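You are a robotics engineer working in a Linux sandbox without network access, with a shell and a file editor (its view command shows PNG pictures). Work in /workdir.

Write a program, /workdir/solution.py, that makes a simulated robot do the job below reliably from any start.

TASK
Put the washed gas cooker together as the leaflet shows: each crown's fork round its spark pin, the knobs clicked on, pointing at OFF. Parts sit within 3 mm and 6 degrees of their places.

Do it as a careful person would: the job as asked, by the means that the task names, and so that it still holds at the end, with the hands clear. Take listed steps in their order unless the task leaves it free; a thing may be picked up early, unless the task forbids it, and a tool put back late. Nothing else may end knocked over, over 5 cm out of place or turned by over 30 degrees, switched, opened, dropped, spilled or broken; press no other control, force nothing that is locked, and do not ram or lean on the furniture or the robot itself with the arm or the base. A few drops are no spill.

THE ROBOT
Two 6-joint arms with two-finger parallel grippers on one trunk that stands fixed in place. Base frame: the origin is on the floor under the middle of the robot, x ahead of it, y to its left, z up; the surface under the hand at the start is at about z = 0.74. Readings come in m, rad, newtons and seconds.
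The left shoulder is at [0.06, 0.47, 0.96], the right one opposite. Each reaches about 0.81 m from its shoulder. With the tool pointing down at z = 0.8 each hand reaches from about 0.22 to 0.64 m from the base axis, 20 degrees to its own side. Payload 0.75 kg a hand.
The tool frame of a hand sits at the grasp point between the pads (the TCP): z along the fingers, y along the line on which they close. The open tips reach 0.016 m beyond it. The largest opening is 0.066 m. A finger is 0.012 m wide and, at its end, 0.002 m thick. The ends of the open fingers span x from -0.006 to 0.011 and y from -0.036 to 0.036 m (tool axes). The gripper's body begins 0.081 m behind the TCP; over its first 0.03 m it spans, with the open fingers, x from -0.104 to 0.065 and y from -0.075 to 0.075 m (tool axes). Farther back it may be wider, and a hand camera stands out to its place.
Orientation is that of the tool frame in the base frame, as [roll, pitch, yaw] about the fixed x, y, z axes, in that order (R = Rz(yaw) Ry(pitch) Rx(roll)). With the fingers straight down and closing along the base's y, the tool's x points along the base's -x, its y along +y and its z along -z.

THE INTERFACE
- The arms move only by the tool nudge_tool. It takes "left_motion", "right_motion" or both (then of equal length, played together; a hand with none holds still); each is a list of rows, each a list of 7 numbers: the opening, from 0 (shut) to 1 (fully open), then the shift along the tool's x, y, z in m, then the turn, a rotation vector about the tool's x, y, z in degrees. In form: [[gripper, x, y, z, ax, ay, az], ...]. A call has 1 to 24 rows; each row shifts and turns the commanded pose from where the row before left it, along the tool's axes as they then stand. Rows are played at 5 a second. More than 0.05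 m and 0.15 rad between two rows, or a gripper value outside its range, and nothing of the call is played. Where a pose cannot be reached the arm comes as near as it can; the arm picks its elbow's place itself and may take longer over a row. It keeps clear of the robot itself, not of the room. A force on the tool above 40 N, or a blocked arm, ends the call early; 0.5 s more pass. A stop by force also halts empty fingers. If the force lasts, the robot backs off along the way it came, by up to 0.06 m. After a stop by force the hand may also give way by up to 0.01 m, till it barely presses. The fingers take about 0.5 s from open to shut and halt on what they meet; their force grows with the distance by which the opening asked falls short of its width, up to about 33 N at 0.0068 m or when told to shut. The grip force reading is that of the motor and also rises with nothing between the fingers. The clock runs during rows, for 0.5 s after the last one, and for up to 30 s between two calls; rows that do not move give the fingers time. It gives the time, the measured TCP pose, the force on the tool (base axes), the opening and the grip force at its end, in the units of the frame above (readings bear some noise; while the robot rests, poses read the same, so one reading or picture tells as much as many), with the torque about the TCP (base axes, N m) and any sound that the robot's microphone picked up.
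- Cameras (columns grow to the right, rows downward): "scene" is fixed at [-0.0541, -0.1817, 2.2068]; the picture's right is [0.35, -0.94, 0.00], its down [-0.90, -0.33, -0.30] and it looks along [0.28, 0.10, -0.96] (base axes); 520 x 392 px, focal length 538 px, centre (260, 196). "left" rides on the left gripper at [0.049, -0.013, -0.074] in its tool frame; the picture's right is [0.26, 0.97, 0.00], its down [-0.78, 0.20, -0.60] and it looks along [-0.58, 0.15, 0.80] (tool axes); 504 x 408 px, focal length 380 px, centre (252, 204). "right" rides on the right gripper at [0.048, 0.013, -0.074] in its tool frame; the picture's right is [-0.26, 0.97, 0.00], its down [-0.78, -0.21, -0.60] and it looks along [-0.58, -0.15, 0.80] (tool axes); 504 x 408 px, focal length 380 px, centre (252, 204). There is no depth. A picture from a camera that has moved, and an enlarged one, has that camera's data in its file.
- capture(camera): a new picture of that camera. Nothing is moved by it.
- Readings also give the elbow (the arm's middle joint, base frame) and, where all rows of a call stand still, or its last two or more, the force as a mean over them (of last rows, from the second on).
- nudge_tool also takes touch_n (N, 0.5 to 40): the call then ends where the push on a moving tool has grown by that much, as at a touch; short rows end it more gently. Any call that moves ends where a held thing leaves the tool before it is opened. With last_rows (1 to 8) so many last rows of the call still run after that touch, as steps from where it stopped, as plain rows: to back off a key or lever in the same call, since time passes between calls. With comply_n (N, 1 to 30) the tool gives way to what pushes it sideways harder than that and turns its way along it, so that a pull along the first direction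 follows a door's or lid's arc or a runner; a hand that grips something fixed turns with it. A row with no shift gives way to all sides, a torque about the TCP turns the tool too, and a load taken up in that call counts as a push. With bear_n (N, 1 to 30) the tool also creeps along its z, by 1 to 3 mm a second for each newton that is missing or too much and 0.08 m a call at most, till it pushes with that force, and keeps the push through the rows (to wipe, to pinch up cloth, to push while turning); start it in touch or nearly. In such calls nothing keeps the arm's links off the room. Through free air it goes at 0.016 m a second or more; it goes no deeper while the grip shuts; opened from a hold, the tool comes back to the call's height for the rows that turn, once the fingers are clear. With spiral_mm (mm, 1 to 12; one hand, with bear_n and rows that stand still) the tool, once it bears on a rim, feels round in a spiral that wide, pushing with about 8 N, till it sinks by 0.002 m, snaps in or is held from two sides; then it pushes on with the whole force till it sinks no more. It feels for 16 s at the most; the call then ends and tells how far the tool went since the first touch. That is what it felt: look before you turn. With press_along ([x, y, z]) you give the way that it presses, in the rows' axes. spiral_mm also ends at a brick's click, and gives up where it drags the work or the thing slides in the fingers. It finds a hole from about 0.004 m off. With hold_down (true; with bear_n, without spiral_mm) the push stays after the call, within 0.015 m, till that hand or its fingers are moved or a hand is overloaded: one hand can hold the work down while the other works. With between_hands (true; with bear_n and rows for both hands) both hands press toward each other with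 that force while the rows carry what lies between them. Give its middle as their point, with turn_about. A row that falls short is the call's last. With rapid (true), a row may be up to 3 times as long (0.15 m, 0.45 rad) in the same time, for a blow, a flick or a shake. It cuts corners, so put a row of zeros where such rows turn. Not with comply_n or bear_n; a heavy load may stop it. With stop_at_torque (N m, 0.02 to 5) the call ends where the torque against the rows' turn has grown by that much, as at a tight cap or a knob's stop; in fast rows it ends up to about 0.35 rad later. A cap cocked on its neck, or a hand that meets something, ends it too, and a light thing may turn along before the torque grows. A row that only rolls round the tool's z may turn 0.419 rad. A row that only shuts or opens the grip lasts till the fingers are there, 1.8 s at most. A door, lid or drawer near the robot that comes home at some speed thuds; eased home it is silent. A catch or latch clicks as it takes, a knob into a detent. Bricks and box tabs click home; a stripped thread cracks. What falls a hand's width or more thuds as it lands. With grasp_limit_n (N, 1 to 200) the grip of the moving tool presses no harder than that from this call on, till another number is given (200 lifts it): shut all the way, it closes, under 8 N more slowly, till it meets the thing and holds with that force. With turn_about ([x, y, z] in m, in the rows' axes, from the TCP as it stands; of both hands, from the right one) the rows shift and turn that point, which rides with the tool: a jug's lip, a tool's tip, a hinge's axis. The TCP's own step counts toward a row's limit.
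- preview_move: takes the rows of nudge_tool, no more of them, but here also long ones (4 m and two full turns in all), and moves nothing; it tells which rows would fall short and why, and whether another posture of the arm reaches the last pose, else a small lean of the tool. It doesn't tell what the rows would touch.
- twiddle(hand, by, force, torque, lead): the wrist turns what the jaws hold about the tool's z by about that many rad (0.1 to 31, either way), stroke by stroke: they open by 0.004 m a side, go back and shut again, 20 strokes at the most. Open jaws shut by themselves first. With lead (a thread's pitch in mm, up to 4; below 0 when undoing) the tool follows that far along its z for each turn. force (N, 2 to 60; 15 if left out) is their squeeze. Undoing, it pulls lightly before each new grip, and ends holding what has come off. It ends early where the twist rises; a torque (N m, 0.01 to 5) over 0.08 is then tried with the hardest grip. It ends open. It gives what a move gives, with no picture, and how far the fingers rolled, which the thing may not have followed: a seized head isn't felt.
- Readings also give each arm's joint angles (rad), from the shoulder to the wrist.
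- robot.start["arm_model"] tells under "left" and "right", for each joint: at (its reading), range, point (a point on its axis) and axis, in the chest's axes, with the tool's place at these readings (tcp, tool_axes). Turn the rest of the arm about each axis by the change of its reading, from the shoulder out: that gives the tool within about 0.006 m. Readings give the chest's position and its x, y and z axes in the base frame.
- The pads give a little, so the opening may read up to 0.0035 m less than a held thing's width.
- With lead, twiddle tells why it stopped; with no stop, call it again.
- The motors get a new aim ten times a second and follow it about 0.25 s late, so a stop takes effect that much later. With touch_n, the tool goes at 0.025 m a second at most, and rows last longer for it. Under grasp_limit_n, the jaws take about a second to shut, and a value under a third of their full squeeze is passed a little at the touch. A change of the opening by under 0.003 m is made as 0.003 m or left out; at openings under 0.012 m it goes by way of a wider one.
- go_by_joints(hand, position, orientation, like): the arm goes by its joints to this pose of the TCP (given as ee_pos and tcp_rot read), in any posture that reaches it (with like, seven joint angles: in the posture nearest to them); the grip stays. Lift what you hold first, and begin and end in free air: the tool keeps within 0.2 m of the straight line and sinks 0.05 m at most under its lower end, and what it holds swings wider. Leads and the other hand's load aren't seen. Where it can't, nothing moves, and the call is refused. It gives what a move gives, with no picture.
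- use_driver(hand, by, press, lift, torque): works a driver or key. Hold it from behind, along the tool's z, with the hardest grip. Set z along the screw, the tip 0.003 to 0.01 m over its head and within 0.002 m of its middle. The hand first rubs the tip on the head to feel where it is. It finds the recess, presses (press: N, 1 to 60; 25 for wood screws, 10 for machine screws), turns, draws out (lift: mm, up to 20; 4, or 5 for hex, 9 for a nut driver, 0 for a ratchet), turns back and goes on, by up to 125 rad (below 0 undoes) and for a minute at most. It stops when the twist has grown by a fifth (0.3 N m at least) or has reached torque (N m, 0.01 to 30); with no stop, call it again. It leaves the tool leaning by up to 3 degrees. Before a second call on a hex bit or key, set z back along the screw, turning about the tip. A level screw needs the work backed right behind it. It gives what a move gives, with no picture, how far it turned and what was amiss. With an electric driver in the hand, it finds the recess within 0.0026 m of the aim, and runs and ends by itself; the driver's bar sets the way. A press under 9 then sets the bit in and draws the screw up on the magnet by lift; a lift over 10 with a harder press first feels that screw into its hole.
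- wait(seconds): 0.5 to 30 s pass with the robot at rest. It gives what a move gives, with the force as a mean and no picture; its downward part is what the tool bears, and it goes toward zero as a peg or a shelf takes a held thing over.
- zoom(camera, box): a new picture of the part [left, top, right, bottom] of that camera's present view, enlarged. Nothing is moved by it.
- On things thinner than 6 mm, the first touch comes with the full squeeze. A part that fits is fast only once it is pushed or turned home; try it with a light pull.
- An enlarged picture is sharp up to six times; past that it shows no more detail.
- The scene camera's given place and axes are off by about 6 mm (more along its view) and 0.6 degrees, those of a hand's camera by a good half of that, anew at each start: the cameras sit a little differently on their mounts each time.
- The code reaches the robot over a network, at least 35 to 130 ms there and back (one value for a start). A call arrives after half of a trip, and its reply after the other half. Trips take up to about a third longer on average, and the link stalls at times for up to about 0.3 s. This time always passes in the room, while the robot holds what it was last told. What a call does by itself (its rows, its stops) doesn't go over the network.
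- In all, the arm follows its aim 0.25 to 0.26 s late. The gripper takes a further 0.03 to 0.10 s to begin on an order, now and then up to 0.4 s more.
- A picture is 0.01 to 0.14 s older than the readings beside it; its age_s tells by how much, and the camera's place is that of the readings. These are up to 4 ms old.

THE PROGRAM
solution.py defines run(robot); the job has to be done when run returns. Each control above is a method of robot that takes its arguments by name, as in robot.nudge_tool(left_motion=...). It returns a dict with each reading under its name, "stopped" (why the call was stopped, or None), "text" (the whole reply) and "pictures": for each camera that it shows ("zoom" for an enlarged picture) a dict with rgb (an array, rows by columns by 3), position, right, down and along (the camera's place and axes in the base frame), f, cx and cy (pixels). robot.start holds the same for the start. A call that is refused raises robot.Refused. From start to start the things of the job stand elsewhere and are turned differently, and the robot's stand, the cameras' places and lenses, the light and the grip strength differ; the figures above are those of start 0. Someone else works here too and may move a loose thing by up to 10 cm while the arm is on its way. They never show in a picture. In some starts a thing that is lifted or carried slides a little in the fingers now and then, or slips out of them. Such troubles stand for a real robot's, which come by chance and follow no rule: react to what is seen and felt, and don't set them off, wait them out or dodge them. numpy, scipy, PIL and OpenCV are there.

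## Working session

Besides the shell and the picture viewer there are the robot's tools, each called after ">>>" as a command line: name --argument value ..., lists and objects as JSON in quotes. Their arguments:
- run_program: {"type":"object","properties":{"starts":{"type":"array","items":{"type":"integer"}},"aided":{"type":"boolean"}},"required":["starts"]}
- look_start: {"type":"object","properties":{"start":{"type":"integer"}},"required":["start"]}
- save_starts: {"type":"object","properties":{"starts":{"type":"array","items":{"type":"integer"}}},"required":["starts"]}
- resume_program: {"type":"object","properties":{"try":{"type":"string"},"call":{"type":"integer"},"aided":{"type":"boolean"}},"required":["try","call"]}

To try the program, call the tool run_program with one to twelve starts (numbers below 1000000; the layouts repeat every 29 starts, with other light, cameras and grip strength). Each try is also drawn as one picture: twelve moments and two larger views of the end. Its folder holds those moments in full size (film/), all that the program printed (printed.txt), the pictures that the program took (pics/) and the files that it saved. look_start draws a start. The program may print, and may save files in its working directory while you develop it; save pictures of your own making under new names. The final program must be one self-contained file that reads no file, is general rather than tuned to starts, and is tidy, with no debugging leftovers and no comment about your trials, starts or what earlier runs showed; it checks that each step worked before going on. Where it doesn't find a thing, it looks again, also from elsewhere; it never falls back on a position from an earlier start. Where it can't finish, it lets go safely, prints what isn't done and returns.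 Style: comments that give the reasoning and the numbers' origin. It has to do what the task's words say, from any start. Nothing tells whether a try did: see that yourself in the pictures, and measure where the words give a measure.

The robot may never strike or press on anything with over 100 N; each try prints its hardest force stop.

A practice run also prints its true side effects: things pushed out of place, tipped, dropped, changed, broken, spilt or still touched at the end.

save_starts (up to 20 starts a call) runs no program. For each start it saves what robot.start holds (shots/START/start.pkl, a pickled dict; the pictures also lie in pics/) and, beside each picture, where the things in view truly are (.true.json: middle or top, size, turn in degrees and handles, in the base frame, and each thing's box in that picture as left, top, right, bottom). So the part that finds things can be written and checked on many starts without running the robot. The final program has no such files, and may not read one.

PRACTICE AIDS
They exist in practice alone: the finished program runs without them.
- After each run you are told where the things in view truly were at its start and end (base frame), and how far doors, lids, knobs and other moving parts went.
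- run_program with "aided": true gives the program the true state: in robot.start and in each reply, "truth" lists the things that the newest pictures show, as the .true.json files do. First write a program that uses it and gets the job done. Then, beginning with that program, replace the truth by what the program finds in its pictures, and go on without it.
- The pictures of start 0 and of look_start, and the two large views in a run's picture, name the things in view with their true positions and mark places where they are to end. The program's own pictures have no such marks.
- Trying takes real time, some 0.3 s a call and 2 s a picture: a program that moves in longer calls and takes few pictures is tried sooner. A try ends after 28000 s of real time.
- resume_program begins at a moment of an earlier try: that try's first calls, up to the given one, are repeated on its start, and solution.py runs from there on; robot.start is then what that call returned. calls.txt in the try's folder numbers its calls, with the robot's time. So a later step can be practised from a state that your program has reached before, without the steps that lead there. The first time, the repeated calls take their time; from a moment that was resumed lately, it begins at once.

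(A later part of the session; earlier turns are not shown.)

```bash
cd /workdir; cat dev/src/50_survey.py dev/src/55_room.py; cat dev/lib7.py
```

```text
# ---------------------------------------------------------------- the fixed camera

# The table is at "about 0.74"; the cooker, once found, gives the exact height.
TABLE_GUESS = 0.74
# A map of all that the arms can reach.
CELL = 4 * MM
MAP = np.dstack(np.meshgrid(np.arange(0.05, 0.95, CELL), np.arange(-0.9, 0.9, CELL), indexing="ij"))


def disc(radius):
    steps = np.arange(-int(radius / CELL), int(radius / CELL) + 1) * CELL
    return (np.hypot(*np.meshgrid(steps, steps)) <= radius).astype(np.uint8)


def mean_over(image, outer, inner=0.0):
    """The mean of a map over a disc or ring round each cell."""
    steps = np.arange(-int(outer / CELL) - 1, int(outer / CELL) + 2) * CELL
    r = np.hypot(*np.meshgrid(steps, steps))
    kernel = np.clip((outer - r) / CELL + 0.5, 0, 1) * (np.clip((r - inner) / CELL + 0.5, 0, 1) if inner else 1)
    return cv2.filter2D(image.astype(np.float32), -1, kernel / kernel.sum())


class Scene:
    """The fixed camera. `error` takes its stated pose to the calibrated one."""

    def __init__(self, robot):
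        self.robot, self.error, self.last = robot, frame(), None

    def look(self):
        self.last = View(self.robot.capture(camera="scene")["pictures"]["scene"])
        self.last.camera = self.error @ self.last.given
        return self.last

    def zoom(self, pose, reach):
        """An enlarged picture of what lies within `reach` of a place."""
        middle = self.last.project(apply(inv(self.error @ self.last.given), pose[:3, 3]))
        half, size = reach * self.last.scale(pose), self.last.rgb.shape[1::-1]
        box = np.r_[np.maximum(middle - half, 0), np.minimum(middle + half, size)]
        view = View(self.robot.zoom(camera="scene", box=box.tolist())["pictures"]["zoom"])
        view.camera = self.error @ view.given
        return view

    def find_cooker(self):
        """Three dishes in a row give its place; its stems and edges tell which side is its front."""
        view, top = self.look(), TABLE_GUESS + COOKER_HEIGHT
        poses = np.tile(level((0, 0, top)), (MAP[..., 0].size, 1, 1))
        poses[:, :2, 3] = MAP.reshape(-1, 2)
        rims = circle((0, 0, DISH_HEIGHT / 2), (DISH_FOOT + DISH_TOP) / 2, 48)
        dishes = view.match(lambda eye: rims, poses, 1.0).reshape(MAP.shape[:2])
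        rows = []
        for yaw in np.arange(0, np.pi, DEG):
            step = rot_z(yaw)[:2, 1] * BURNERS[0] / CELL
            score = sum(np.roll(dishes, np.round(k * step).astype(int), (0, 1)) for k in (-1, 0, 1))
            rows.append((score.max(), yaw, score.argmax()))
        _, yaw, cell = max(rows)
        view = self.zoom(poses[cell], COOKER_SIDE + 20 * MM)
        found = max((view.fit(cooker_outline([None] * 3), poses[cell] @ level(yaw=yaw + turn),
                              [5 * MM, 5 * MM, 0.2 * MM, 0.02 * DEG, 0.02 * DEG, 2 * DEG]) for turn in (0, np.pi)),
                    key=lambda fit: fit.hits)
        if found.share < 0.3:
            raise Trouble("the cooker was not found")
        return level(found.pose[:3, 3], yaw_of(found.pose))


def strangeness(colours, usual):
    """0 where a colour is the usual one, or that in shadow; 1 where it is plainly another."""
    ratio = np.log((colours + 4.0) / (usual + 4.0))
    grey = ratio.mean(-1)
    hue = np.linalg.norm(ratio - grey[..., None], axis=-1)
    return np.clip(np.maximum(hue / 0.15 - 0.6, abs(grey) / 0.4 - 1.2), 0, 1)


def blobs(strange):
    """Cells of a map round which something of a part's size stands out, the plainest first."""
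    discs = [mean_over(strange, r) - mean_over(strange, r + 14 * MM, r + 5 * MM) for r in np.arange(15, 31, 5) * MM]
    rings = mean_over(strange, 61 * MM, 53 * MM) - mean_over(strange, 48 * MM, 38 * MM)
    found = []
    for score, is_ring in ((np.max(discs, 0), False), (rings, True)):
        peaks = (score == cv2.dilate(score, disc(28 * MM))) & (score > 0.3)
        found += [(score[tuple(cell)], MAP[tuple(cell)], is_ring) for cell in np.argwhere(peaks)]
    return [each[1:] for each in sorted(found, key=lambda each: -each[0])]


# ---------------------------------------------------------------- room to move

class Room:
    """How high things stand over each spot. The hand comes from above, so that is all it needs."""

    def __init__(self, calibration, parts):
        self.calibration, self.parts = calibration, parts
        self.relief = np.zeros(MAP.shape[:2])
        self.bare = np.zeros(MAP.shape[:2])

    @property
    def cooker(self):
        return self.calibration.cooker

    @property
    def table(self):
        return self.cooker[2, 3] - COOKER_HEIGHT

    def on_cooker(self, places, margin=0.0):
        local = (places[..., :2] - self.cooker[:2, 3]) @ self.cooker[:2, :2]
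        return ((local[..., 0] > COOKER_FRONT - margin) & (local[..., 0] < COOKER_BACK + margin)
                & (abs(local[..., 1]) < COOKER_SIDE + margin))

    def floor(self, places, margin=0.0):
        return self.table + COOKER_HEIGHT * self.on_cooker(places, margin)

    @staticmethod
    def read(image, places):
        cells = np.round((places[..., :2] - MAP[0, 0]) / CELL).astype(int)
        return image[tuple(np.moveaxis(np.clip(cells, 0, np.array(image.shape) - 1), -1, 0))]

    def posts(self, without=None):
        """The cooker's fittings and the parts as upright cylinders: x, y, radius, top."""
        fittings = np.array([each for y in BURNERS for each in (
            (0, y, DISH_FOOT, DISH_HEIGHT), (0, y, SOCKET["large"], SOCKET_HEIGHT),
            (PIN_X["medium"], y, 7 * MM, PIN_HEIGHT), (STEM_X, y, STEM_RADIUS, STEM_HEIGHT))] + [INLET])
        fittings[:, [0, 1, 3]] = apply(self.cooker, fittings[:, [0, 1, 3]])
        return np.vstack([fittings] + [part.posts() for part in self.parts
                                       if part is not without and part.pose is not None])

    def headroom(self, points, margin, without=None):
        """By how much the lowest of the points (last axis but one) clears what stands within `margin` of it."""
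        height = np.maximum(self.floor(points, margin), self.table + self.read(self.relief, points))
        low, high = points[..., :2].reshape(-1, 2).min(0), points[..., :2].reshape(-1, 2).max(0)
        for x, y, radius, top in self.posts(without):
            if np.all(low - radius - margin < (x, y)) and np.all((x, y) < high + radius + margin):
                near = np.hypot(points[..., 0] - x, points[..., 1] - y) < radius + margin
                height = np.maximum(height, top * near)
        return (points[..., 2] - height).min(-1)

    def spots(self, part, shoulders, goal):
        """A few flat, free places to set a part down at, on the bare table or on the cooker's
        top, handy for the arms at these shoulders and else near the goal."""
        places = MAP[::2, ::2].reshape(-1, 2)
        free = (self.on_cooker(places, -part.foot - 8 * MM)
                | ~self.on_cooker(places, part.radius + 25 * MM) & (self.read(self.bare, places) > part.radius + 20 * MM))
        for x, y, radius, _ in self.posts(part):
            free &= np.hypot(*(places - (x, y)).T) > radius + part.radius + 14 * MM
        spots = np.c_[places, self.floor(places)][free]
        # An upright hand works best at up to 0.5 m from its shoulder.
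        far = np.max([np.hypot(*(spots - shoulder)[:, :2].T) for shoulder in shoulders], 0).clip(0.5)
        chosen = []
        for spot in spots[np.argsort(far + 0.1 * np.linalg.norm(spots - goal, axis=1))]:
            if all(norm(spot - other) > 50 * MM for other in chosen):
                chosen.append(spot)
                if len(chosen) == 6:
                    break
        return chosen


# ---------------------------------------------------------------- choosing grasps

HEADINGS = np.arange(72) * 5 * DEG
LEANS = np.r_[np.arange(0, 25, 5), np.arange(25, 51, 2.5)] * DEG
# Setting a part down and taking it anew is worth as much as a lean of 45 degrees.
RELAY_COST = 2.25
Move = collections.namedtuple("Move", "cost arm grip grasp target")


def spun(table, yaw):
    """A table over headings in the room, read by headings about a part that has this yaw."""
    return np.roll(table, -int(round(yaw / HEADINGS[1])), 0)


class Hold:
    """One arm with one grip on one part. Its tables run over all headings and leans."""

    def __init__(self, room, arm, part, grip):
        self.room, self.arm, self.part, self.grip = room, arm, part, grip
        self.grasps = np.array([[grip.pose(heading, lean) for lean in LEANS] for heading in HEADINGS])
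        self.points, shut = (arm.hull(opening) @ self.grasps[..., :3, :3].swapaxes(-1, -2) + self.grasps[..., None, :3, 3]
                             for opening in (grip.opening, grip.width))
        self.own = np.where(part.in_the_way(self.points) | part.in_the_way(shut), np.inf, grip.cost)
        if grip.headings:
            self.own[~np.isin(np.round(HEADINGS / DEG), grip.headings)] = np.inf

    def costs(self, place, seated=False):
        """How awkward it is to take or leave the part at a place."""
        costs = np.full(self.own.shape, np.inf)
        poses = level(place) @ self.grasps
        near = np.linalg.norm(poses[..., :3, 3] - HAND * poses[..., :3, 2] - self.arm.shoulder, axis=-1) < STRETCH
        if near.any() and not (seated and self.grip.cost):
            # The fingertips are meant to come close to the burner's own fittings.
            points = (self.points[near] + place)[:, self.points[0, 0, :, 2] > (30 * MM if seated else 0)]
            close, wide = (self.room.headroom(points, margin, self.part) > 0 for margin in (3 * MM, 12 * MM))
            for (h, l), roomy in zip(np.argwhere(near)[close], wide[close]):
                costs[h, l] = self.arm.strain(poses[h, l]) + (LEANS[l] / (30 * DEG)) ** 2 + (not roomy)
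        return costs + seated * (LEANS / self.part.easy_lean) ** 4

    def best(self, here, yaw, there, place, yaws):
        """The cheapest move between two tables, over the yaws at which it may end. The part
        is carried level, so the lean stays the same and the heading turns with it."""
        taken = spun(here, yaw) + self.own
        totals = np.array([taken + spun(there, each) for each in yaws])
        k, h, l = np.unravel_index(totals.argmin(), totals.shape)
        return Move(totals[k, h, l], self.arm, self.grip, self.grasps[h, l], level(place, yaws[k]))


def plan(room, arms, part):
    """The next move for a part, and whether it ends on the seat or only at a spot on the way."""
    holds = [Hold(room, arm, part, grip) for arm in arms for grip in part.grips]
    seat, yaw = part.seat[:3, 3], yaw_of(part.pose)
    seat_yaws = yaw_of(part.seat) + np.arange(0, 2 * np.pi - 1e-6, part.period or HEADINGS[1])
    taking = [hold.costs(part.pose[:3, 3]) for hold in holds]
    seating = [hold.costs(seat, seated=True) for hold in holds]

    def cheapest(starts, start_yaw, ends, place, yaws):
        return min((hold.best(here, start_yaw, there, place, yaws) for hold, here, there in zip(holds, starts, ends)),
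                   key=lambda move: move.cost)

    def handiest(tables):
        return holds[int(np.argmin([table.min() for table in tables]))].arm.shoulder

    best = direct = cheapest(taking, yaw, seating, seat, seat_yaws)
    if direct.cost > min((spun(here, yaw) + hold.own).min() for hold, here in zip(holds, taking)) + RELAY_COST:
        for spot in room.spots(part, (handiest(taking), handiest(seating)), seat):
            there = [hold.costs(spot) for hold in holds]
            for turn in HEADINGS[::2] if part.period else [0.0]:
                first = cheapest(taking, yaw, there, spot, [turn] if part.period else HEADINGS)
                cost = first.cost + RELAY_COST + cheapest(there, turn, seating, seat, seat_yaws).cost + norm(spot - seat)
                if cost < best.cost:
                    best = first._replace(cost=cost)
    if not np.isfinite(best.cost):
        raise Trouble("no grasp reaches it")
    return best, best is direct


import pickle
def dev_calibrate(robot):
    arms=[Arm(robot,s) for s in('left','right')]
    for a in arms:
        a.play([shifted(a.command,UP*max(0,1.03-a.command[2,3]))]); a.swing(a.forward(PARKED))
    truth=robot.capture(camera='scene')['truth']
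    c=[t for t in truth if 'cooker' in t['name']][0]; CK=level(c['centre'][:2]+[.795],(c['yaw']+90)*DEG)@level([.015,0,0])
    cal=Calibration(arms); cal.put_cooker(CK); V=[]
    for a in arms:
        first=True
        for dy,dist,turn,lean in[(.12,.2,0,-10),(.15,.14,0,0),(.15,.14,-80,0),(.15,.14,80,0),(.0,.14,0,20),(.08,.12,-30,0)]:
            P=apply(CK,[-.03,0,0]); P[1]=np.clip(P[1]-a.sign*dy,-.3,.3) ; az=np.arctan2(*(P-a.shoulder)[1::-1])
            for dl in range(0,40,5):
                R=hand_axes(az+turn*DEG*a.sign,(lean+dl)*DEG); M=frame(P-R@[-.3*dist,0,dist-.03],R)
                if a.reaches(M,.59): break
            else: continue
            a.swing(M)
            if first: a.mount=find_mount(a,View(robot.capture(camera=a.side)['pictures'][a.side])).pose; first=False
            V.append((a,a.look()))
        a.swing(a.forward(PARKED))
    sizes=[None]*3
    for rep in range(2):
        cal.forget(); seen={}
        for a,v in V:
            seen[a]=seen.get(a,0)+1; f=cal.update(a,v,cooker_outline(sizes),wide=rep==0 and seen[a]<=4)
        if rep==0:
            sc=np.array([[sum(v.fit(lambda eye:joined(socket_edges(y,sz,eye)),cal.cooker,[.5*MM]*3+[1e-4]*3,reaches=(3,2,2)).hits for a,v in V) for sz in SIZES] for y in BURNERS])
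            sizes=[SIZES[k] for k in max(itertools.permutations(range(3)),key=lambda p:sc[range(3),p].sum())]
    print(sizes,to_twist(inv(CK)@cal.cooker))
    return arms,cal,sizes,truth,CK
_play=Arm.play
def play(self,*a,**k):
    r=_play(self,*a,**k)
    if r: print('   STOP',self.side,r,self.reply['time'],self.pose[:3,3].round(4),self.force)
    return r
Arm.play=play
np.set_printoptions(linewidth=200,suppress=True,precision=2)
def T6(p): return to_twist(p)*[1e3,1e3,1e3,57.3,57.3,57.3]
def solids_of(name):
    w=name.split()
    return {'crown':lambda:crown_solids(w[0]),'cap':lambda:cap_solids(w[0]),'knob':lambda:KNOB_SOLIDS,'support':lambda:SUPPORT_SOLIDS}[w[-1]]()
def high(a,z=.93): a.swing(shifted(a.command,UP*max(0,z-a.command[2,3])))
def goto(a,M): high(a); a.swing(a.as_read(shifted(M,UP*max(0,.93-M[2,3])))); a.swing(a.as_read(M))
def dev_pick(a,t,cal,CK):
    name=t['name']; kind=name.split()[-1]; out=solid_outline(solids_of(name))
    P=apply(cal.cooker@inv(CK),np.array(t['centre'])); az=np.arctan2(*(P-a.shoulder)[1::-1]); yaw=(t['yaw']+90)*DEG
    part=level([*P[:2],cal.cooker[2,3]-COOKER_HEIGHT],yaw)
    def grasp(part):
        yaw=yaw_of(part)
        if kind=='knob': h=az+wrap(yaw-az,np.pi)
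        elif kind=='support': h=az+wrap(yaw+np.pi/4-az,np.pi/2)
        elif kind=='crown': h=az+wrap(yaw-az,np.pi)*.6
        else: h=az
        tip=part[:3,3]+UP*{'crown':11,'cap':4,'knob':14,'support':35}[kind]*MM
        if kind=='support': tip=tip-.042*np.array([np.cos(h),np.sin(h),0])
        for l in range(0,45,5):
            R=hand_axes(h,l*DEG); G=frame(tip-R@TIP,R)
            if a.reaches(G,.59): return G
    G=grasp(part); goto(a,G@frame([.01,0,-.055])); v=a.look()
    f=v.search(out,grid(part,16*MM,1*MM),[5*MM,5*MM,2*MM,.3*DEG,.3*DEG,5*DEG],2.0); print(name,'seen',round(f.share,2),T6(inv(part)@f.pose))
    part=level(f.pose[:3,3],yaw_of(f.pose)); G=grasp(part)
    if kind in('knob','support'): a.set_grip(.035)
    for back in(.03,.012,0):
        H=shifted(G,UP*back); a.steer(H,TIP); e=[(apply(H,TIP)-apply(a.pose,TIP))*1e3]
        for k in range(5):
            ok=a.settle(H,rounds=1); e.append((apply(H,TIP)-apply(a.pose,TIP))*1e3)
            if ok: break
        print('  settle',back,*[x.round(1) for x in e[:-1]])
        if back==.03:
            v=a.look(); f=v.fit(out,part,[3*MM,3*MM,2*MM,.3*DEG,.3*DEG,3*DEG]); print('  again',round(f.share,2),T6(inv(part)@f.pose)); part=level(f.pose[:3,3],yaw_of(f.pose)); G=grasp(part)
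    held=inv(a.pose)@part; a.set_grip(0); print('  width',a.width,a.reply[a.side+'_grasp_force'],'moved',T6(inv(G)@a.pose))
    def inhand(held):
        v=a.look(); v.camera=a.mount; f=v.fit(out,held,[2*MM]*3+[3*DEG]*3,reaches=(8,6,5,4,3,3,2,2)); print('  held',round(f.share,2),round(f.hits),T6(inv(held)@f.pose),a.width); return f.pose,v
    held,v0=inhand(held); a.play([shifted(a.command,UP*.05)]); held,v=inhand(held)
    return part,G,held,v,inhand
```

View /workdir/start0/pics/000_scene.png

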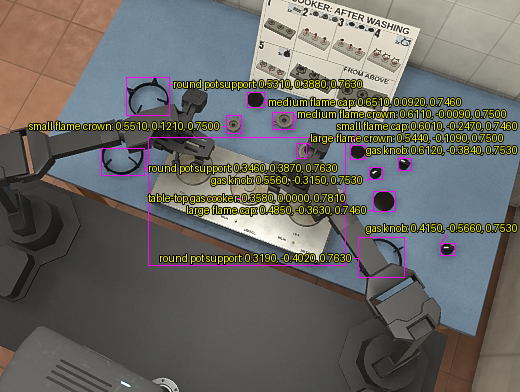

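```bash
cd /workdir; cat dev/off.py dev/util.py dev/t17.py dev/t18.py dev/lay.py; cat dev/e9.py; ls runs; ls runs/012_start29
```

```text
from util import *
import glob,time
exec(''.join(open(f).read() for f in sorted(glob.glob('/workdir/dev/src/*.py'))))
class Fake:
    def __init__(s,start): s.start=start
def NOM(h): return frame([.0486,.0129*(1 if h=='right' else -1),-.0738],Rotation.from_euler('xyz',[-36.65,0,90+14.83*(1 if h=='right' else -1)],degrees=True).as_matrix())
def overlay(v,outline,pose,a=None,col=(0,0,255),k=1):
    if a is None: a=cv2.resize((255*(v.rgb[:,:,::-1]/255.)**.6).astype(np.uint8),None,fx=k,fy=k,interpolation=cv2.INTER_CUBIC)
    P,_=outline(apply(inv(pose),v.camera[:3,3])); uv=v.pixels(apply(pose,P))
    for u in np.round((uv[v.is_free(uv)]+.5)*k-.5).astype(int): a[u[1],u[0]]=col
    return a
import sys; sys.path.insert(0,'/workdir/dev')
import numpy as np, cv2, pickle, json
np.set_printoptions(linewidth=200,suppress=True,precision=4)
def tile(ims,nc):
    ims=[i if i.ndim==3 else cv2.cvtColor(i,cv2.COLOR_GRAY2BGR) for i in ims]
    H=max(i.shape[0] for i in ims);W=max(i.shape[1] for i in ims);t=[]
    for i in ims:
        c=np.zeros((H,W,3),np.uint8);c[:i.shape[0],:i.shape[1]]=i;t.append(c)
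    while len(t)%nc:t.append(t[0]*0)
    return np.vstack([np.hstack(t[i:i+nc]) for i in range(0,len(t),nc)])
def lab(a,t): 
    a=np.ascontiguousarray(a); cv2.putText(a,str(t),(5,15),0,0.5,(0,0,255),1); return a
from off import *
class FR:
    def __init__(s,S): s.S=S
    def capture(s,camera): return {'pictures':{'scene':s.S[0]}}
    def zoom(s,camera,box):
        p=dict(s.S[0]); k=min(520/(box[2]-box[0]),392/(box[3]-box[1]))
        M=np.array([[k,0,-box[0]*k+(k-1)/2],[0,k,-box[1]*k+(k-1)/2]]); p['rgb']=cv2.warpAffine(p['rgb'],M,(520,392),flags=cv2.INTER_CUBIC); p['f']*=k; p['cx']=(p['cx']-box[0])*k; p['cy']=(p['cy']-box[1])*k
        return {'pictures':{'zoom':p}}
ims=[]
for k in range(29,39):
    S,truth,t0=pickle.load(open(f'runs/012_start{k}/data.pkl','rb')); sc=Scene(FR(S)); t1=time.time(); ck=sc.find_cooker()
    c=[t for t in truth if 'cooker' in t['name']][0]; CK=level(c['centre'][:2]+[.798],(c['yaw']+90)*DEG)@level([.015,0,0])
    v=sc.last; v.camera=CK@inv(ck)@v.given
    P=np.dstack([MAP,0*MAP[...,0]+.75]); px=v.pixels(P); col=v.sample(v.rgb,px).astype(np.float32); seen=v.sample(v.free,px)>0
    L=apply(inv(CK),P); near=(abs(L[...,1])<.45)&(MAP[...,0]>.25)&(MAP[...,0]<.7)&seen
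    st=strangeness(col,np.median(col[near],0))*seen+~seen
    B=blobs(st); ok=[]
    for t in truth:
        if 'cooker' in t['name'] or 'leaf' in t['name']: continue
        d=[(norm(b[0]-t['centre'][:2]),i) for i,b in enumerate(B) if b[1]==('support' in t['name'])]; ok.append((min(d)[1],round(min(d)[0]*1000)))
    print(k,(to_twist(inv(CK)@ck)*[1e3,1e3,1e3,57,57,57]).round(1),round(time.time()-t1,1),len(B),sorted(ok))
    a=cv2.cvtColor((st*255).astype(np.uint8),cv2.COLOR_GRAY2BGR)
    for b in B: cv2.circle(a,(int((b[0][1]+.9)/CELL),int((b[0][0]-.05)/CELL)),2,(0,255,0) if b[1] else (0,0,255),-1)
    ims.append(a[::-1,::-1])
cv2.imwrite('dev/a.png',tile(ims[:9],3))
from off import *
import json
rng=np.random.default_rng(int(sys.argv[1])); rnd=int(sys.argv[1])>0
def mk(n):
    w=n.split(); return {'crown':lambda:Crown(w[0]),'cap':lambda:Cap(w[0]),'knob':Knob,'support':Support}[w[-1]]()
F=[]
for s in range(int(sys.argv[2]),int(sys.argv[3])):
    th={}
    for c in ['scene','left','right']:
        for t in json.load(open(f'shots/{s}/pics/000_{c}.true.json'))['things']: th[(t['name'],tuple(t['centre']))]=t
    rob=Fake(pickle.load(open(f'shots/{s}/start.pkl','rb'))); arms=[Arm(rob,x) for x in('left','right')]; cal=Calibration(arms); parts=[]
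    for t in th.values():
        if 'cooker' in t['name']: cal.put_cooker(level(t['centre'][:2]+[.798],(t['yaw']+90)*DEG)@level([.015,0,0]))
        elif 'leaf' not in t['name']:
            p=mk(t['name']); yaw=(t['yaw']+90)*DEG; p.pose=level(t['centre'][:2]+[.74],yaw)@level([-.0055*(p.kind=='crown'),0,0],rng.uniform(0,7)*rnd); parts.append(p)
    room=Room(cal,parts); room.bare[:]=1; room.bare[MAP[...,0]<.25]=0; room.bare[MAP[...,0]>.66]=0; o=f'{s} n{len(parts)}:'; t0=time.time()
    for kind in('crown','cap','pot support','knob'):
        ps=[p for p in parts if p.kind==kind]; ys=sorted(BURNERS,key=lambda y:apply(cal.cooker,[0,y,0])[1]); ps.sort(key=lambda p:p.pose[1,3])
        for k,p in enumerate(ps):
            y=BURNERS[['large','small','medium'].index(p.size)] if p.size else ys[k]
            p.seat=cal.cooker@level([STEM_X*(kind=='knob'),y,p.rise]); o+=' '+kind[-2:]
            for it in range(4):
                a=min(arms,key=lambda a:norm(a.shoulder-p.pose[:3,3])); d=p.pose[:3,3]-a.shoulder
                info=f"{s} {p.name} it{it} at {p.pose[:2,3].round(2)} d={norm(d[:2]):.3f} off={wrap(yaw_of(p.pose)-np.arctan2(d[1],d[0]),np.pi)/DEG:.0f} back={apply(inv(cal.cooker),p.pose[:3,3])[:2].round(2)}"
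                try: m,fin=plan(room,arms,p)
                except Trouble: F.append('FAIL '+info+str([int(np.isfinite(Hold(room,a,p,g).costs(p.pose[:3,3])).sum()) for g in p.grips])); p.pose=p.seat; break
                lean=np.arccos(-m.grasp[2,2])/DEG
                if m.cost>9 or it>1: F.append(info+f' cost {m.cost:.1f} lean {lean:.0f} grip{p.grips.index(m.grip)} {fin}')
                o+=f"{m.arm.side[0].upper()}{lean:.0f}"+('' if fin else 'ct'[int(m.target[2,3]<.76)]); p.pose=m.target
                if fin: break
    if len(sys.argv)>4: print(o,f'{time.time()-t0:.0f}s',flush=True)
print('\n'.join(F))
import json,pickle,numpy as np
for s in range(29):
    th={}
    for c in ['scene','left','right']:
        for t in json.load(open(f'shots/{s}/pics/000_{c}.true.json'))['things']:
            th[(t['name'],tuple(t['centre']))]=t
    d=pickle.load(open(f'shots/{s}/start.pkl','rb'))
    o=f"{s}: L{d['left_ee_pos']} R{d['right_ee_pos']} chest{d['chest position']} n={len(th)}\n   "
    for k,t in sorted(th.items()):
        n=''.join(w[0] for w in t['name'].split()[:-1])+t['name'].split()[-1][:3]
        o+=f" {n}({t['centre'][0]:.2f},{t['centre'][1]:.2f},{t['yaw']:.0f})"
        if 'cooker' in t['name']: o+=str(t['size'])+str(t['foot_top_z'])
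        if t['tilt']: o+='TILT'
    print(o)
import pickle
def run(robot):
    arms=[Arm(robot,s) for s in('left','right')]; S=[]
    for a in arms:
        a.play([shifted(a.command,UP*max(0,1.03-a.command[2,3]))]); a.swing(a.forward(PARKED))
    r=robot.capture(camera='scene'); S.append(r['pictures']['scene']); v=View(S[0]); H,W=v.rgb.shape[:2]
    for x in(0.28,0.62):
        for y in(0.5,0,-0.5):
            px=v.pixels(np.array([[x+i*.25,y+j*.33,.77] for i in(-1,1) for j in(-1,1)])); lo=np.maximum(px.min(0),0); hi=np.minimum(px.max(0),[W,H])
            S.append(robot.zoom(camera='scene',box=[float(b) for b in(*lo,*hi)])['pictures']['zoom'])
    pickle.dump((S,r['truth'],robot.start['truth']),open('data.pkl','wb'))
003_start0
004_start0
005_start0
006_start3
007_start0
008_start0
009_start0
009_start3
009_start7
010_start3
010_start7
011_start7
012_start29
012_start30
012_start31
012_start32
012_start33
012_start34
012_start35
012_start36
012_start37
012_start38
calls.txt
data.pkl
film
film.png
pics
printed.txt
solution.py
```

```bash
cd /workdir; python dev/lay.py | cut -c1-520; python dev/t17.py; cat shots/0/pics/000_scene.true.json | head -c 1800
```

```text
0: L[0.3237, 0.1453, 1.0289] R[0.3247, -0.1419, 1.0188] chest[0.0, -0.0, 0.9599] n=13
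    gkno(0.41,-0.57,19) gkno(0.56,-0.32,49) gkno(0.61,-0.38,-3) lfcap(0.48,-0.36,89) lfcro(0.54,-0.11,-22) mfcap(0.65,0.09,-85) mfcro(0.61,-0.01,31) rpsup(0.32,-0.40,3) rpsup(0.35,0.39,28) rpsup(0.53,0.39,-135) sfcap(0.60,-0.25,-162) sfcro(0.55,0.12,-80) tgcoo(0.36,0.00,-90)[0.5, 0.236, 0.083][0.74, 0.823]
1: L[0.3087, 0.1738, 1.0835] R[0.2789, -0.079, 1.052] chest[-0.0001, 0.0001, 0.96] n=13
    gkno(0.55,-0.32,130) gkno(0.58,-0.24,-23) gkno(0.59,-0.42,-112) lfcap(0.71,-0.28,-112) lfcro(0.57,-0.15,-59) mfcap(0.65,0.14,116) mfcro(0.55,0.03,-99) rpsup(0.35,0.49,119) rpsup(0.40,-0.37,1) rpsup(0.56,0.40,-24) sfcap(0.63,-0.06,-121) sfcro(0.65,0.25,-37) tgcoo(0.37,-0.02,-93)[0.5, 0.236, 0.083][0.74, 0.823]
2: L[0.2746, 0.0927, 1.0664] R[0.3236, -0.1439, 1.0595] chest[-0.0, -0.0001, 0.96] n=13
    gkno(0.39,-0.29,61) gkno(0.53,-0.47,-61) gkno(0.59,-0.31,78) lfcap(0.58,-0.23,-82) lfcro(0.62,-0.12,-124) mfcap(0.53,0.04,-67) mfcro(0.56,0.15,-57) rpsup(0.33,-0.44,-130) rpsup(0.34,0.37,-24) rpsup(0.62,0.38,-50) sfcap(0.53,-0.07,49) sfcro(0.63,0.24,-15) tgcoo(0.36,0.02,-90)[0.5, 0.236, 0.083][0.74, 0.823]
3: L[0.2947, 0.197, 1.1088] R[0.3427, -0.0899, 1.0155] chest[0.0001, 0.0001, 0.9601] n=13
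    gkno(0.39,-0.21,-45) gkno(0.46,-0.22,86) gkno(0.59,-0.21,-145) lfcap(0.61,-0.09,-177) lfcro(0.59,0.05,-73) mfcap(0.56,0.16,-105) mfcro(0.65,0.25,115) rpsup(0.35,-0.35,-12) rpsup(0.36,0.47,176) rpsup(0.56,0.51,132) sfcap(0.64,0.17,-71) sfcro(0.58,0.35,63) tgcoo(0.39,0.11,-90)[0.5, 0.236, 0.083][0.74, 0.823]
4: L[0.312, 0.167, 1.07] R[0.32, -0.1529, 1.0692] chest[-0.0002, -0.0001, 0.96] n=13
    gkno(0.46,-0.41,-99) gkno(0.47,-0.34,-69) gkno(0.74,-0.29,133) lfcap(0.51,-0.49,-28) lfcro(0.57,-0.24,0) mfcap(0.64,-0.15,77) mfcro(0.62,-0.02,173) rpsup(0.30,-0.39,-126) rpsup(0.37,0.40,75) rpsup(0.55,0.35,-109) sfcap(0.54,0.07,-178) sfcro(0.64,0.09,24) tgcoo(0.38,-0.02,-91)[0.5, 0.236, 0.083][0.74, 0.823]
5: L[0.4343, 0.3735, 1.0574] R[0.2838, -0.0599, 1.0593] chest[0.0001, -0.0001, 0.96] n=13
    gkno(0.50,-0.21,110) gkno(0.56,-0.34,-126) gkno(0.58,-0.22,-7) lfcap(0.65,-0.14,11) lfcro(0.64,0.07,105) mfcap(0.65,0.37,-42) mfcro(0.64,0.27,-150) rpsup(0.30,0.45,-75) rpsup(0.37,-0.35,132) rpsup(0.53,0.44,-174) sfcap(0.55,0.05,63) sfcro(0.62,0.18,26) tgcoo(0.38,0.11,-90)[0.5, 0.236, 0.083][0.74, 0.823]
6: L[0.3609, 0.2118, 1.0436] R[0.3354, -0.1127, 1.0401] chest[-0.0002, -0.0, 0.96] n=12
    gkno(0.35,-0.31,-81) gkno(0.53,-0.25,-32) lfcap(0.65,-0.22,-45) lfcro(0.54,-0.15,-142) mfcap(0.57,-0.01,102) mfcro(0.56,0.08,-100) rpsup(0.24,-0.31,92) rpsup(0.25,0.41,-6) rpsup(0.51,0.38,-86) sfcap(0.49,-0.03,-87) sfcro(0.51,0.17,11) tgcoo(0.33,0.02,-89)[0.5, 0.236, 0.083][0.74, 0.823]
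7: L[0.3387, 0.1044, 1.0362] R[0.3131, -0.1654, 1.108] chest[0.0, -0.0002, 0.9599] n=13
    gkno(0.43,-0.35,-11) gkno(0.46,-0.42,100) gkno(0.62,-0.40,-61) lfcap(0.48,-0.56,-10) lfcro(0.62,-0.25,-176) mfcap(0.56,0.01,-99) mfcro(0.56,0.09,-153) rpsup(0.28,-0.47,138) rpsup(0.35,0.34,13) rpsup(0.58,0.38,-39) sfcap(0.56,-0.11,-62) sfcro(0.57,0.20,-60) tgcoo(0.37,-0.01,94)[0.5, 0.236, 0.083][0.74, 0.823]
8: L[0.3985, 0.2363, 1.007] R[0.2688, -0.1089, 1.075] chest[0.0001, -0.0001, 0.9599] n=13
    gkno(0.50,-0.35,75) gkno(0.60,-0.30,35) gkno(0.60,-0.23,42) lfcap(0.55,-0.06,-6) lfcro(0.64,-0.04,-46) mfcap(0.58,-0.15,-119) mfcro(0.58,0.18,-82) rpsup(0.36,0.44,-87) rpsup(0.37,-0.35,-130) rpsup(0.65,0.40,170) sfcap(0.60,0.10,-113) sfcro(0.57,0.28,101) tgcoo(0.38,0.02,-89)[0.5, 0.236, 0.083][0.74, 0.823]
9: L[0.3542, 0.4022, 1.0424] R[0.2892, -0.0234, 1.0606] chest[0.0, -0.0001, 0.96] n=13
    gkno(0.42,-0.25,152) gkno(0.54,-0.31,53) gkno(0.66,-0.14,-48) lfcap(0.45,-0.16,-109) lfcro(0.53,-0.04,-36) mfcap(0.49,0.31,-93) mfcro(0.51,0.23,-76) rpsup(0.28,-0.23,161) rpsup(0.29,0.50,100) rpsup(0.47,0.55,171) sfcap(0.54,0.40,152) sfcro(0.60,0.29,-166) tgcoo(0.31,0.14,-90)[0.5, 0.236, 0.083][0.74, 0.823]
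10: L[0.3385, 0.1042, 0.9779] R[0.4022, -0.2576, 1.0335] chest[-0.0003, -0.0001, 0.96] n=13
    gkno(0.45,-0.44,7) gkno(0.45,-0.36,28) gkno(0.56,-0.34,131) lfcap(0.64,-0.06,-178) lfcro(0.59,-0.16,-63) mfcap(0.56,-0.04,-81) mfcro(0.60,0.06,139) rpsup(0.31,-0.42,45) rpsup(0.44,0.32,-97) rpsup(0.64,0.30,-101) sfcap(0.63,-0.26,-159) sfcro(0.59,0.18,111) tgcoo(0.38,-0.03,-88)[0.5, 0.236, 0.083][0.74, 0.823]
11: L[0.3415, 0.0933, 1.0046] R[0.3619, -0.2094, 1.0396] chest[0.0001, -0.0, 0.96] n=13
    gkno(0.48,-0.42,-19) gkno(0.54,-0.41,-40) gkno(0.55,-0.57,-177) lfcap(0.62,-0.36,-104) lfcro(0.63,-0.25,-97) mfcap(0.64,-0.08,4) mfcro(0.62,0.01,58) rpsup(0.32,0.27,-112) rpsup(0.35,-0.46,92) rpsup(0.58,0.31,-153) sfcap(0.57,-0.11,83) sfcro(0.60,0.10,115) tgcoo(0.38,-0.10,-84)[0.5, 0.236, 0.083][0.74, 0.823]
12: L[0.2757, 0.0908, 1.0544] R[0.3795, -0.1748, 1.0] chest[0.0001, -0.0001, 0.96] n=14
    gkno(0.42,-0.46,133) gkno(0.46,-0.35,-78) gkno(0.50,-0.41,73) lfcap(0.53,-0.28,105) lfcro(0.59,-0.14,-20) lea(0.76,0.00,-90) mfcap(0.59,0.15,-83) mfcro(0.49,-0.06,-130) rpsup(0.26,-0.42,-92) rpsup(0.29,0.34,177) rpsup(0.54,0.34,69) sfcap(0.50,-0.18,57) sfcro(0.49,0.11,-125) tgcoo(0.31,-0.06,-90)[0.5, 0.236, 0.083][0.74, 0.823]
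13: L[0.4068, 0.3414, 1.0062] R[0.3709, -0.6595, 1.0432] chest[0.0001, 0.0, 0.96] n=13
    gkno(0.51,-0.27,162) gkno(0.52,-0.34,-102) gkno(0.63,-0.19,47) lfcap(0.75,-0.28,126) lfcro(0.66,-0.06,11) mfcap(0.63,-0.28,55) mfcro(0.69,0.13,-29) rpsup(0.40,-0.30,-7) rpsup(0.44,0.46,92) rpsup(0.62,0.50,153) sfcap(0.61,0.04,-101) sfcro(0.62,0.35,-57) tgcoo(0.45,0.06,-91)[0.5, 0.236, 0.083][0.74, 0.823]
14: L[0.2632, 0.1229, 1.0814] R[0.2766, -0.0867, 1.0556] chest[-0.0002, 0.0002, 0.96] n=13
    gkno(0.32,-0.26,-94) gkno(0.41,-0.35,-89) gkno(0.53,-0.21,178) lfcap(0.59,-0.26,77) lfcro(0.60,-0.06,-111) mfcap(0.53,0.03,-64) mfcro(0.50,0.15,-72) rpsup(0.28,-0.35,-89) rpsup(0.36,0.37,107) rpsup(0.54,0.36,-28) sfcap(0.51,-0.11,8) sfcro(0.52,0.22,-80) tgcoo(0.32,0.03,-90)[0.5, 0.236, 0.083][0.74, 0.823]
15: L[0.3319, 0.1234, 1.04] R[0.3143, -0.1635, 1.0914] chest[0.0001, 0.0001, 0.9601] n=13
    gkno(0.32,-0.36,-57) gkno(0.45,-0.37,-117) gkno(0.60,-0.36,69) lfcap(0.58,-0.28,-175) lfcro(0.57,-0.19,101) mfcap(0.55,0.10,64) mfcro(0.65,0.05,125) rpsup(0.32,-0.48,34) rpsup(0.37,0.37,131) rpsup(0.58,0.34,122) sfcap(0.56,-0.07,94) sfcro(0.64,0.18,145) tgcoo(0.37,-0.05,-91)[0.5, 0.236, 0.083][0.74, 0.823]
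16: L[0.3598, 0.2138, 1.0598] R[0.339, -0.1005, 0.9787] chest[-0.0001, -0.0, 0.96] n=13
    gkno(0.45,-0.44,-137) gkno(0.47,-0.26,125) gkno(0.64,-0.18,-9) lfcap(0.63,0.07,90) lfcro(0.56,-0.12,166) mfcap(0.55,0.11,-103) mfcro(0.64,0.15,-174) rpsup(0.31,-0.32,-101) rpsup(0.35,0.45,-5) rpsup(0.53,0.42,-59) sfcap(0.56,0.02,109) sfcro(0.56,0.28,-145) tgcoo(0.38,0.06,-90)[0.5, 0.236, 0.083][0.74, 0.823]
17: L[0.3481, 0.2324, 1.0395] R[0.2734, -0.0969, 1.0578] chest[-0.0001, 0.0001, 0.9601] n=13
    gkno(0.33,-0.25,-76) gkno(0.48,-0.26,150) gkno(0.64,-0.20,-65) lfcap(0.49,-0.38,-60) lfcro(0.55,-0.12,149) mfcap(0.51,0.06,-71) mfcro(0.61,0.18,145) rpsup(0.29,-0.42,-11) rpsup(0.33,0.42,-91) rpsup(0.52,0.45,63) sfcap(0.53,0.20,-82) sfcro(0.57,0.29,-83) tgcoo(0.33,0.07,-87)[0.5, 0.236, 0.083][0.74, 0.823]
18: L[0.2687, 0.1096, 1.0698] R[0.3366, -0.1082, 0.9784] chest[0.0001, 0.0001, 0.96] n=13
    gkno(0.40,-0.29,-72) gkno(0.49,-0.35,17) gkno(0.52,-0.30,-96) lfcap(0.62,-0.27,157) lfcro(0.52,-0.15,-66) mfcap(0.53,-0.02,-180) mfcro(0.60,0.12,-72) rpsup(0.28,-0.39,-60) rpsup(0.28,0.37,-119) rpsup(0.63,0.35,2) sfcap(0.61,-0.15,130) sfcro(0.45,0.30,97) tgcoo(0.33,0.01,-90)[0.5, 0.236, 0.083][0.74, 0.823]
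19: L[0.3357, 0.1136, 1.0371] R[0.3585, -0.215, 1.0136] chest[0.0001, 0.0, 0.9599] n=13
    gkno(0.47,-0.36,86) gkno(0.53,-0.39,164) gkno(0.61,-0.51,75) lfcap(0.64,-0.32,81) lfcro(0.59,-0.17,-90) mfcap(0.60,-0.06,26) mfcro(0.54,0.12,32) rpsup(0.31,0.32,-152) rpsup(0.35,-0.48,-159) rpsup(0.62,0.30,-123) sfcap(0.56,-0.26,-56) sfcro(0.65,0.04,-27) tgcoo(0.36,-0.07,-89)[0.5, 0.236, 0.083][0.74, 0.823]
20: L[0.2653, 0.1177, 1.0911] R[0.3719, -0.1917, 1.0323] chest[0.0, 0.0001, 0.9601] n=13
    gkno(0.45,-0.36,-65) gkno(0.52,-0.24,34) gkno(0.58,-0.31,-42) lfcap(0.53,-0.40,170) lfcro(0.63,-0.21,-113) mfcap(0.55,-0.05,-62) mfcro(0.57,0.07,-65) rpsup(0.28,0.33,110) rpsup(0.30,-0.41,89) rpsup(0.46,0.37,175) sfcap(0.64,-0.06,-25) sfcro(0.69,0.18,32) tgcoo(0.36,-0.03,-90)[0.5, 0.236, 0.083][0.74, 0.823]
21: L[0.3263, 0.1394, 1.0115] R[0.3199, -0.1521, 1.0428] chest[0.0002, -0.0001, 0.96] n=13
    gkno(0.44,-0.34,31) gkno(0.55,-0.32,-42) gkno(0.63,-0.23,-155) lfcap(0.56,-0.40,-116) lfcro(0.65,-0.15,21) mfcap(0.56,-0.16,108) mfcro(0.57,0.11,-92) rpsup(0.30,0.33,139) rpsup(0.34,-0.50,31) rpsup(0.48,0.38,97) sfcap(0.57,-0.01,-125) sfcro(0.57,0.19,-160) tgcoo(0.38,-0.04,-89)[0.5, 0.236, 0.083][0.74, 0.823]
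22: L[0.3415, 0.0945, 1.027] R[0.3289, -0.132, 1.0499] chest[-0.0001, 0.0, 0.9599] n=13
    gkno(0.42,-0.37,-56) gkno(0.54,-0.35,-104) gkno(0.58,-0.44,-125) lfcap(0.59,-0.26,-121) lfcro(0.62,-0.15,-59) mfcap(0.65,-0.06,106) mfcro(0.56,0.05,-64) rpsup(0.30,-0.40,71) rpsup(0.40,0.36,117) rpsup(0.64,0.29,-177) sfcap(0.55,-0.04,-159) sfcro(0.57,0.15,67) tgcoo(0.37,-0.04,-94)[0.5, 0.236, 0.083][0.74, 0.823]
23: L[0.3527, 0.2265, 1.0746] R[0.283, -0.0635, 1.0682] chest[-0.0001, -0.0002, 0.96] n=13
    gkno(0.46,-0.25,-145) gkno(0.52,-0.34,53) gkno(0.61,-0.32,38) lfcap(0.64,-0.17,108) lfcro(0.60,-0.05,129) mfcap(0.55,0.12,-165) mfcro(0.63,0.08,166) rpsup(0.32,0.44,-1) rpsup(0.33,-0.35,83) rpsup(0.65,0.41,-100) sfcap(0.55,-0.18,-52) sfcro(0.59,0.29,-93) tgcoo(0.36,0.10,-91)[0.5, 0.236, 0.083][0.74, 0.823]
24: L[0.3858, 0.1607, 0.9787] R[0.2736, -0.0974, 1.057] chest[0.0001, -0.0001, 0.96] n=13
    gkno(0.53,-0.44,118) gkno(0.54,-0.38,5) gkno(0.60,-0.33,143) lfcap(0.65,-0.26,80) lfcro(0.56,-0.17,-62) mfcap(0.59,0.24,135) mfcro(0.64,0.03,-94) rpsup(0.31,0.38,-93) rpsup(0.37,-0.40,-163) rpsup(0.56,0.40,-152) sfcap(0.56,-0.07,-90) sfcro(0.56,0.05,-177) tgcoo(0.37,-0.05,-91)[0.5, 0.236, 0.083][0.74, 0.823]
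25: L[0.3751, 0.1848, 0.9786] R[0.3427, -0.0897, 1.0193] chest[0.0, 0.0001, 0.9601] n=13
    gkno(0.41,-0.38,12) gkno(0.44,-0.30,-100) gkno(0.56,-0.23,-112) lfcap(0.42,-0.49,-134) lfcro(0.58,-0.09,108) mfcap(0.60,0.03,115) mfcro(0.57,0.15,-79) rpsup(0.28,0.43,61) rpsup(0.31,-0.35,-176) rpsup(0.51,0.40,-2) sfcap(0.66,0.12,129) sfcro(0.57,0.24,-129) tgcoo(0.37,0.04,-87)[0.5, 0.236, 0.083][0.74, 0.823]
26: L[0.307, 0.2844, 1.0946] R[0.3524, -0.0296, 0.9768] chest[-0.0001, -0.0, 0.96] n=13
    gkno(0.53,-0.27,-32) gkno(0.54,-0.16,4) gkno(0.59,-0.22,2) lfcap(0.64,-0.29,24) lfcro(0.61,-0.09,176) mfcap(0.71,-0.19,29) mfcro(0.69,0.10,-66) rpsup(0.38,-0.30,-172) rpsup(0.39,0.52,-116) rpsup(0.57,0.54,-40) sfcap(0.60,0.07,-6) sfcro(0.69,0.28,-77) tgcoo(0.42,0.14,-91)[0.5, 0.236, 0.083][0.74, 0.823]
27: L[0.3177, 0.1571, 1.0794] R[0.2833, -0.0627, 1.0674] chest[0.0, -0.0001, 0.96] n=13
    gkno(0.43,-0.34,20) gkno(0.50,-0.19,28) gkno(0.51,-0.34,36) lfcap(0.59,-0.20,52) lfcro(0.55,-0.07,-60) mfcap(0.52,0.06,67) mfcro(0.50,0.25,-95) rpsup(0.28,0.42,-48) rpsup(0.28,-0.31,164) rpsup(0.45,0.42,-84) sfcap(0.59,0.07,171) sfcro(0.61,0.27,98) tgcoo(0.33,0.06,-90)[0.5, 0.236, 0.083][0.74, 0.823]
28: L[0.3094, 0.1736, 1.0621] R[0.3351, -0.1152, 1.0435] chest[-0.0001, 0.0001, 0.9602] n=13
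    gkno(0.48,-0.37,-104) gkno(0.59,-0.25,-149) gkno(0.63,-0.40,31) lfcap(0.68,-0.31,-161) lfcro(0.68,-0.08,-20) mfcap(0.58,0.00,-90) mfcro(0.65,0.09,-101) rpsup(0.35,-0.36,63) rpsup(0.44,0.36,-112) rpsup(0.64,0.38,-17) sfcap(0.59,-0.09,-36) sfcro(0.68,0.25,-145) tgcoo(0.42,0.00,-89)[0.5, 0.236, 0.083][0.74, 0.823]
29 [ 0.5 11.7 -0.1  0.   0.   0.3] 0.6 66 [(0, 1), (1, 2), (2, 1), (3, 3), (4, 3), (5, 4), (6, 2), (7, 8), (8, 7), (9, 3), (10, 4), (16, 2)]
30 [-4.1  4.1 -0.1  0.   0.   0.5] 0.5 74 [(0, 9), (1, 7), (2, 10), (3, 5), (4, 6), (5, 14), (6, 5), (7, 4), (8, 6), (9, 17), (10, 6), (11, 16)]
31 [-13.3  16.2  -0.1   0.    0.    0.5] 0.5 62 [(0, 4), (1, 3), (2, 13), (3, 2), (4, 5), (5, 9), (6, 9), (7, 3), (8, 7), (9, 8), (10, 7), (13, 8)]
32 [ 0.6  9.7 -0.1  0.   0.   0.2] 0.5 55 [(0, 6), (1, 4), (2, 5), (3, 13), (4, 12), (5, 5), (6, 1), (7, 10), (8, 4), (9, 5), (23, 4), (26, 4)]
33 [-10.9  12.9  -0.2   0.    0.    0.3] 0.5 54 [(0, 2), (1, 2), (2, 3), (3, 0), (4, 1), (5, 3), (6, 9), (7, 8), (8, 7), (9, 3), (10, 6), (11, 2)]
34 [-1.5 -8.4 -0.2  0.   0.  -0.2] 0.5 61 [(0, 5), (1, 4), (2, 4), (3, 8), (4, 3), (5, 4), (6, 5), (7, 2), (8, 11), (9, 3), (10, 6), (11, 4)]
35 [ 4.2 -0.3 -0.   0.   0.  -0.7] 0.5 41 [(0, 9), (1, 2), (2, 9), (3, 5), (4, 7), (5, 3), (6, 9), (7, 4), (8, 9), (9, 8), (10, 9), (16, 10)]
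36 [-0.9 -4.  -0.1  0.   0.  -0. ] 0.5 58 [(0, 7), (1, 9), (2, 6), (3, 9), (4, 8), (5, 8), (6, 7), (7, 5), (8, 8), (9, 9), (10, 6), (11, 5)]
37 [-3.  18.9 -0.1  0.   0.  -0.2] 0.5 61 [(0, 1), (1, 1), (2, 2), (3, 12), (4, 4), (5, 2), (6, 4), (7, 3), (8, 3), (9, 2), (10, 4), (12, 1)]
38 [ 0.1  3.3 -0.1  0.   0.  -0.7] 0.5 48 [(0, 0), (1, 1), (2, 2), (3, 9), (4, 1), (5, 1), (6, 4), (7, 4), (8, 4), (9, 2), (10, 1), (11, 4)]
{"time_s": 0.0, "things": [{"name": "table-top gas cooker", "centre": [0.358, 0.0, 0.781], "size": [0.5, 0.236, 0.083], "yaw": -90.0, "tilt": 0, "foot_top_z": [0.74, 0.823], "box": [148, 137, 345, 265]}, {"name": "large flame crown", "centre": [0.544, -0.109, 0.75], "size": [0.058, 0.069, 0.021], "yaw": -22.0, "tilt": 0, "foot_top_z": [0.74, 0.761], "box": [296, 143, 306, 158]}, {"name": "large flame cap", "centre": [0.485, -0.363, 0.746], "size": [0.059, 0.059, 0.011], "yaw": 89.0, "tilt": 0, "foot_top_z": [0.74, 0.751], "box": [373, 191, 395, 211]}, {"name": "round pot support", "centre": [0.346, 0.387, 0.763], "size": [0.119, 0.119, 0.046], "yaw": 28.0, "tilt": 0, "foot_top_z": [0.74, 0.786], "box": [101, 148, 144, 175]}, {"name": "small flame crown", "centre": [0.551, 0.121, 0.75], "size": [0.042, 0.053, 0.021], "yaw": -80.0, "tilt": 0, "foot_top_z": [0.74, 0.761], "box": [226, 115, 241, 133]}, {"name": "small flame cap", "centre": [0.601, -0.247, 0.746], "size": [0.043, 0.043, 0.011], "yaw": -162.0, "tilt": 0, "foot_top_z": [0.74, 0.751], "box": [350, 145, 365, 159]}, {"name": "round pot support", "centre": [0.531, 0.388, 0.763], "size": [0.119, 0.119, 0.046], "yaw": -135.0, "tilt": 0, "foot_top_z": [0.74, 0.786], "box": [126, 77, 169, 115]}, {"name": "medium flame crown", "centre": [0.611, -0.009, 0.75], "size": [0.05, 0.061, 0.021], "yaw": 31.0, "tilt":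 0, "foot_top_z": [0.74, 0.761], "box": [272, 112, 293, 129]}, {"name": "medium flame cap", "centre": [0.651, 0.092, 0.746], "size": [0.051, 0.051, 0.011], "yaw": -85.0, "tilt": 0, "foot_top_z": [0.74, 0.751], "box": [247, 92, 264, 107]}, {"name": "round pot support", "centre": [0.319, -0.402, 0.763], "size": [0.119, 0.119, 0.046], "yaw": 3.0, "tilt": 0, "foot_top_z": [0.74, 0.786], "box": [358, 237, 404, 277]}, {"
```

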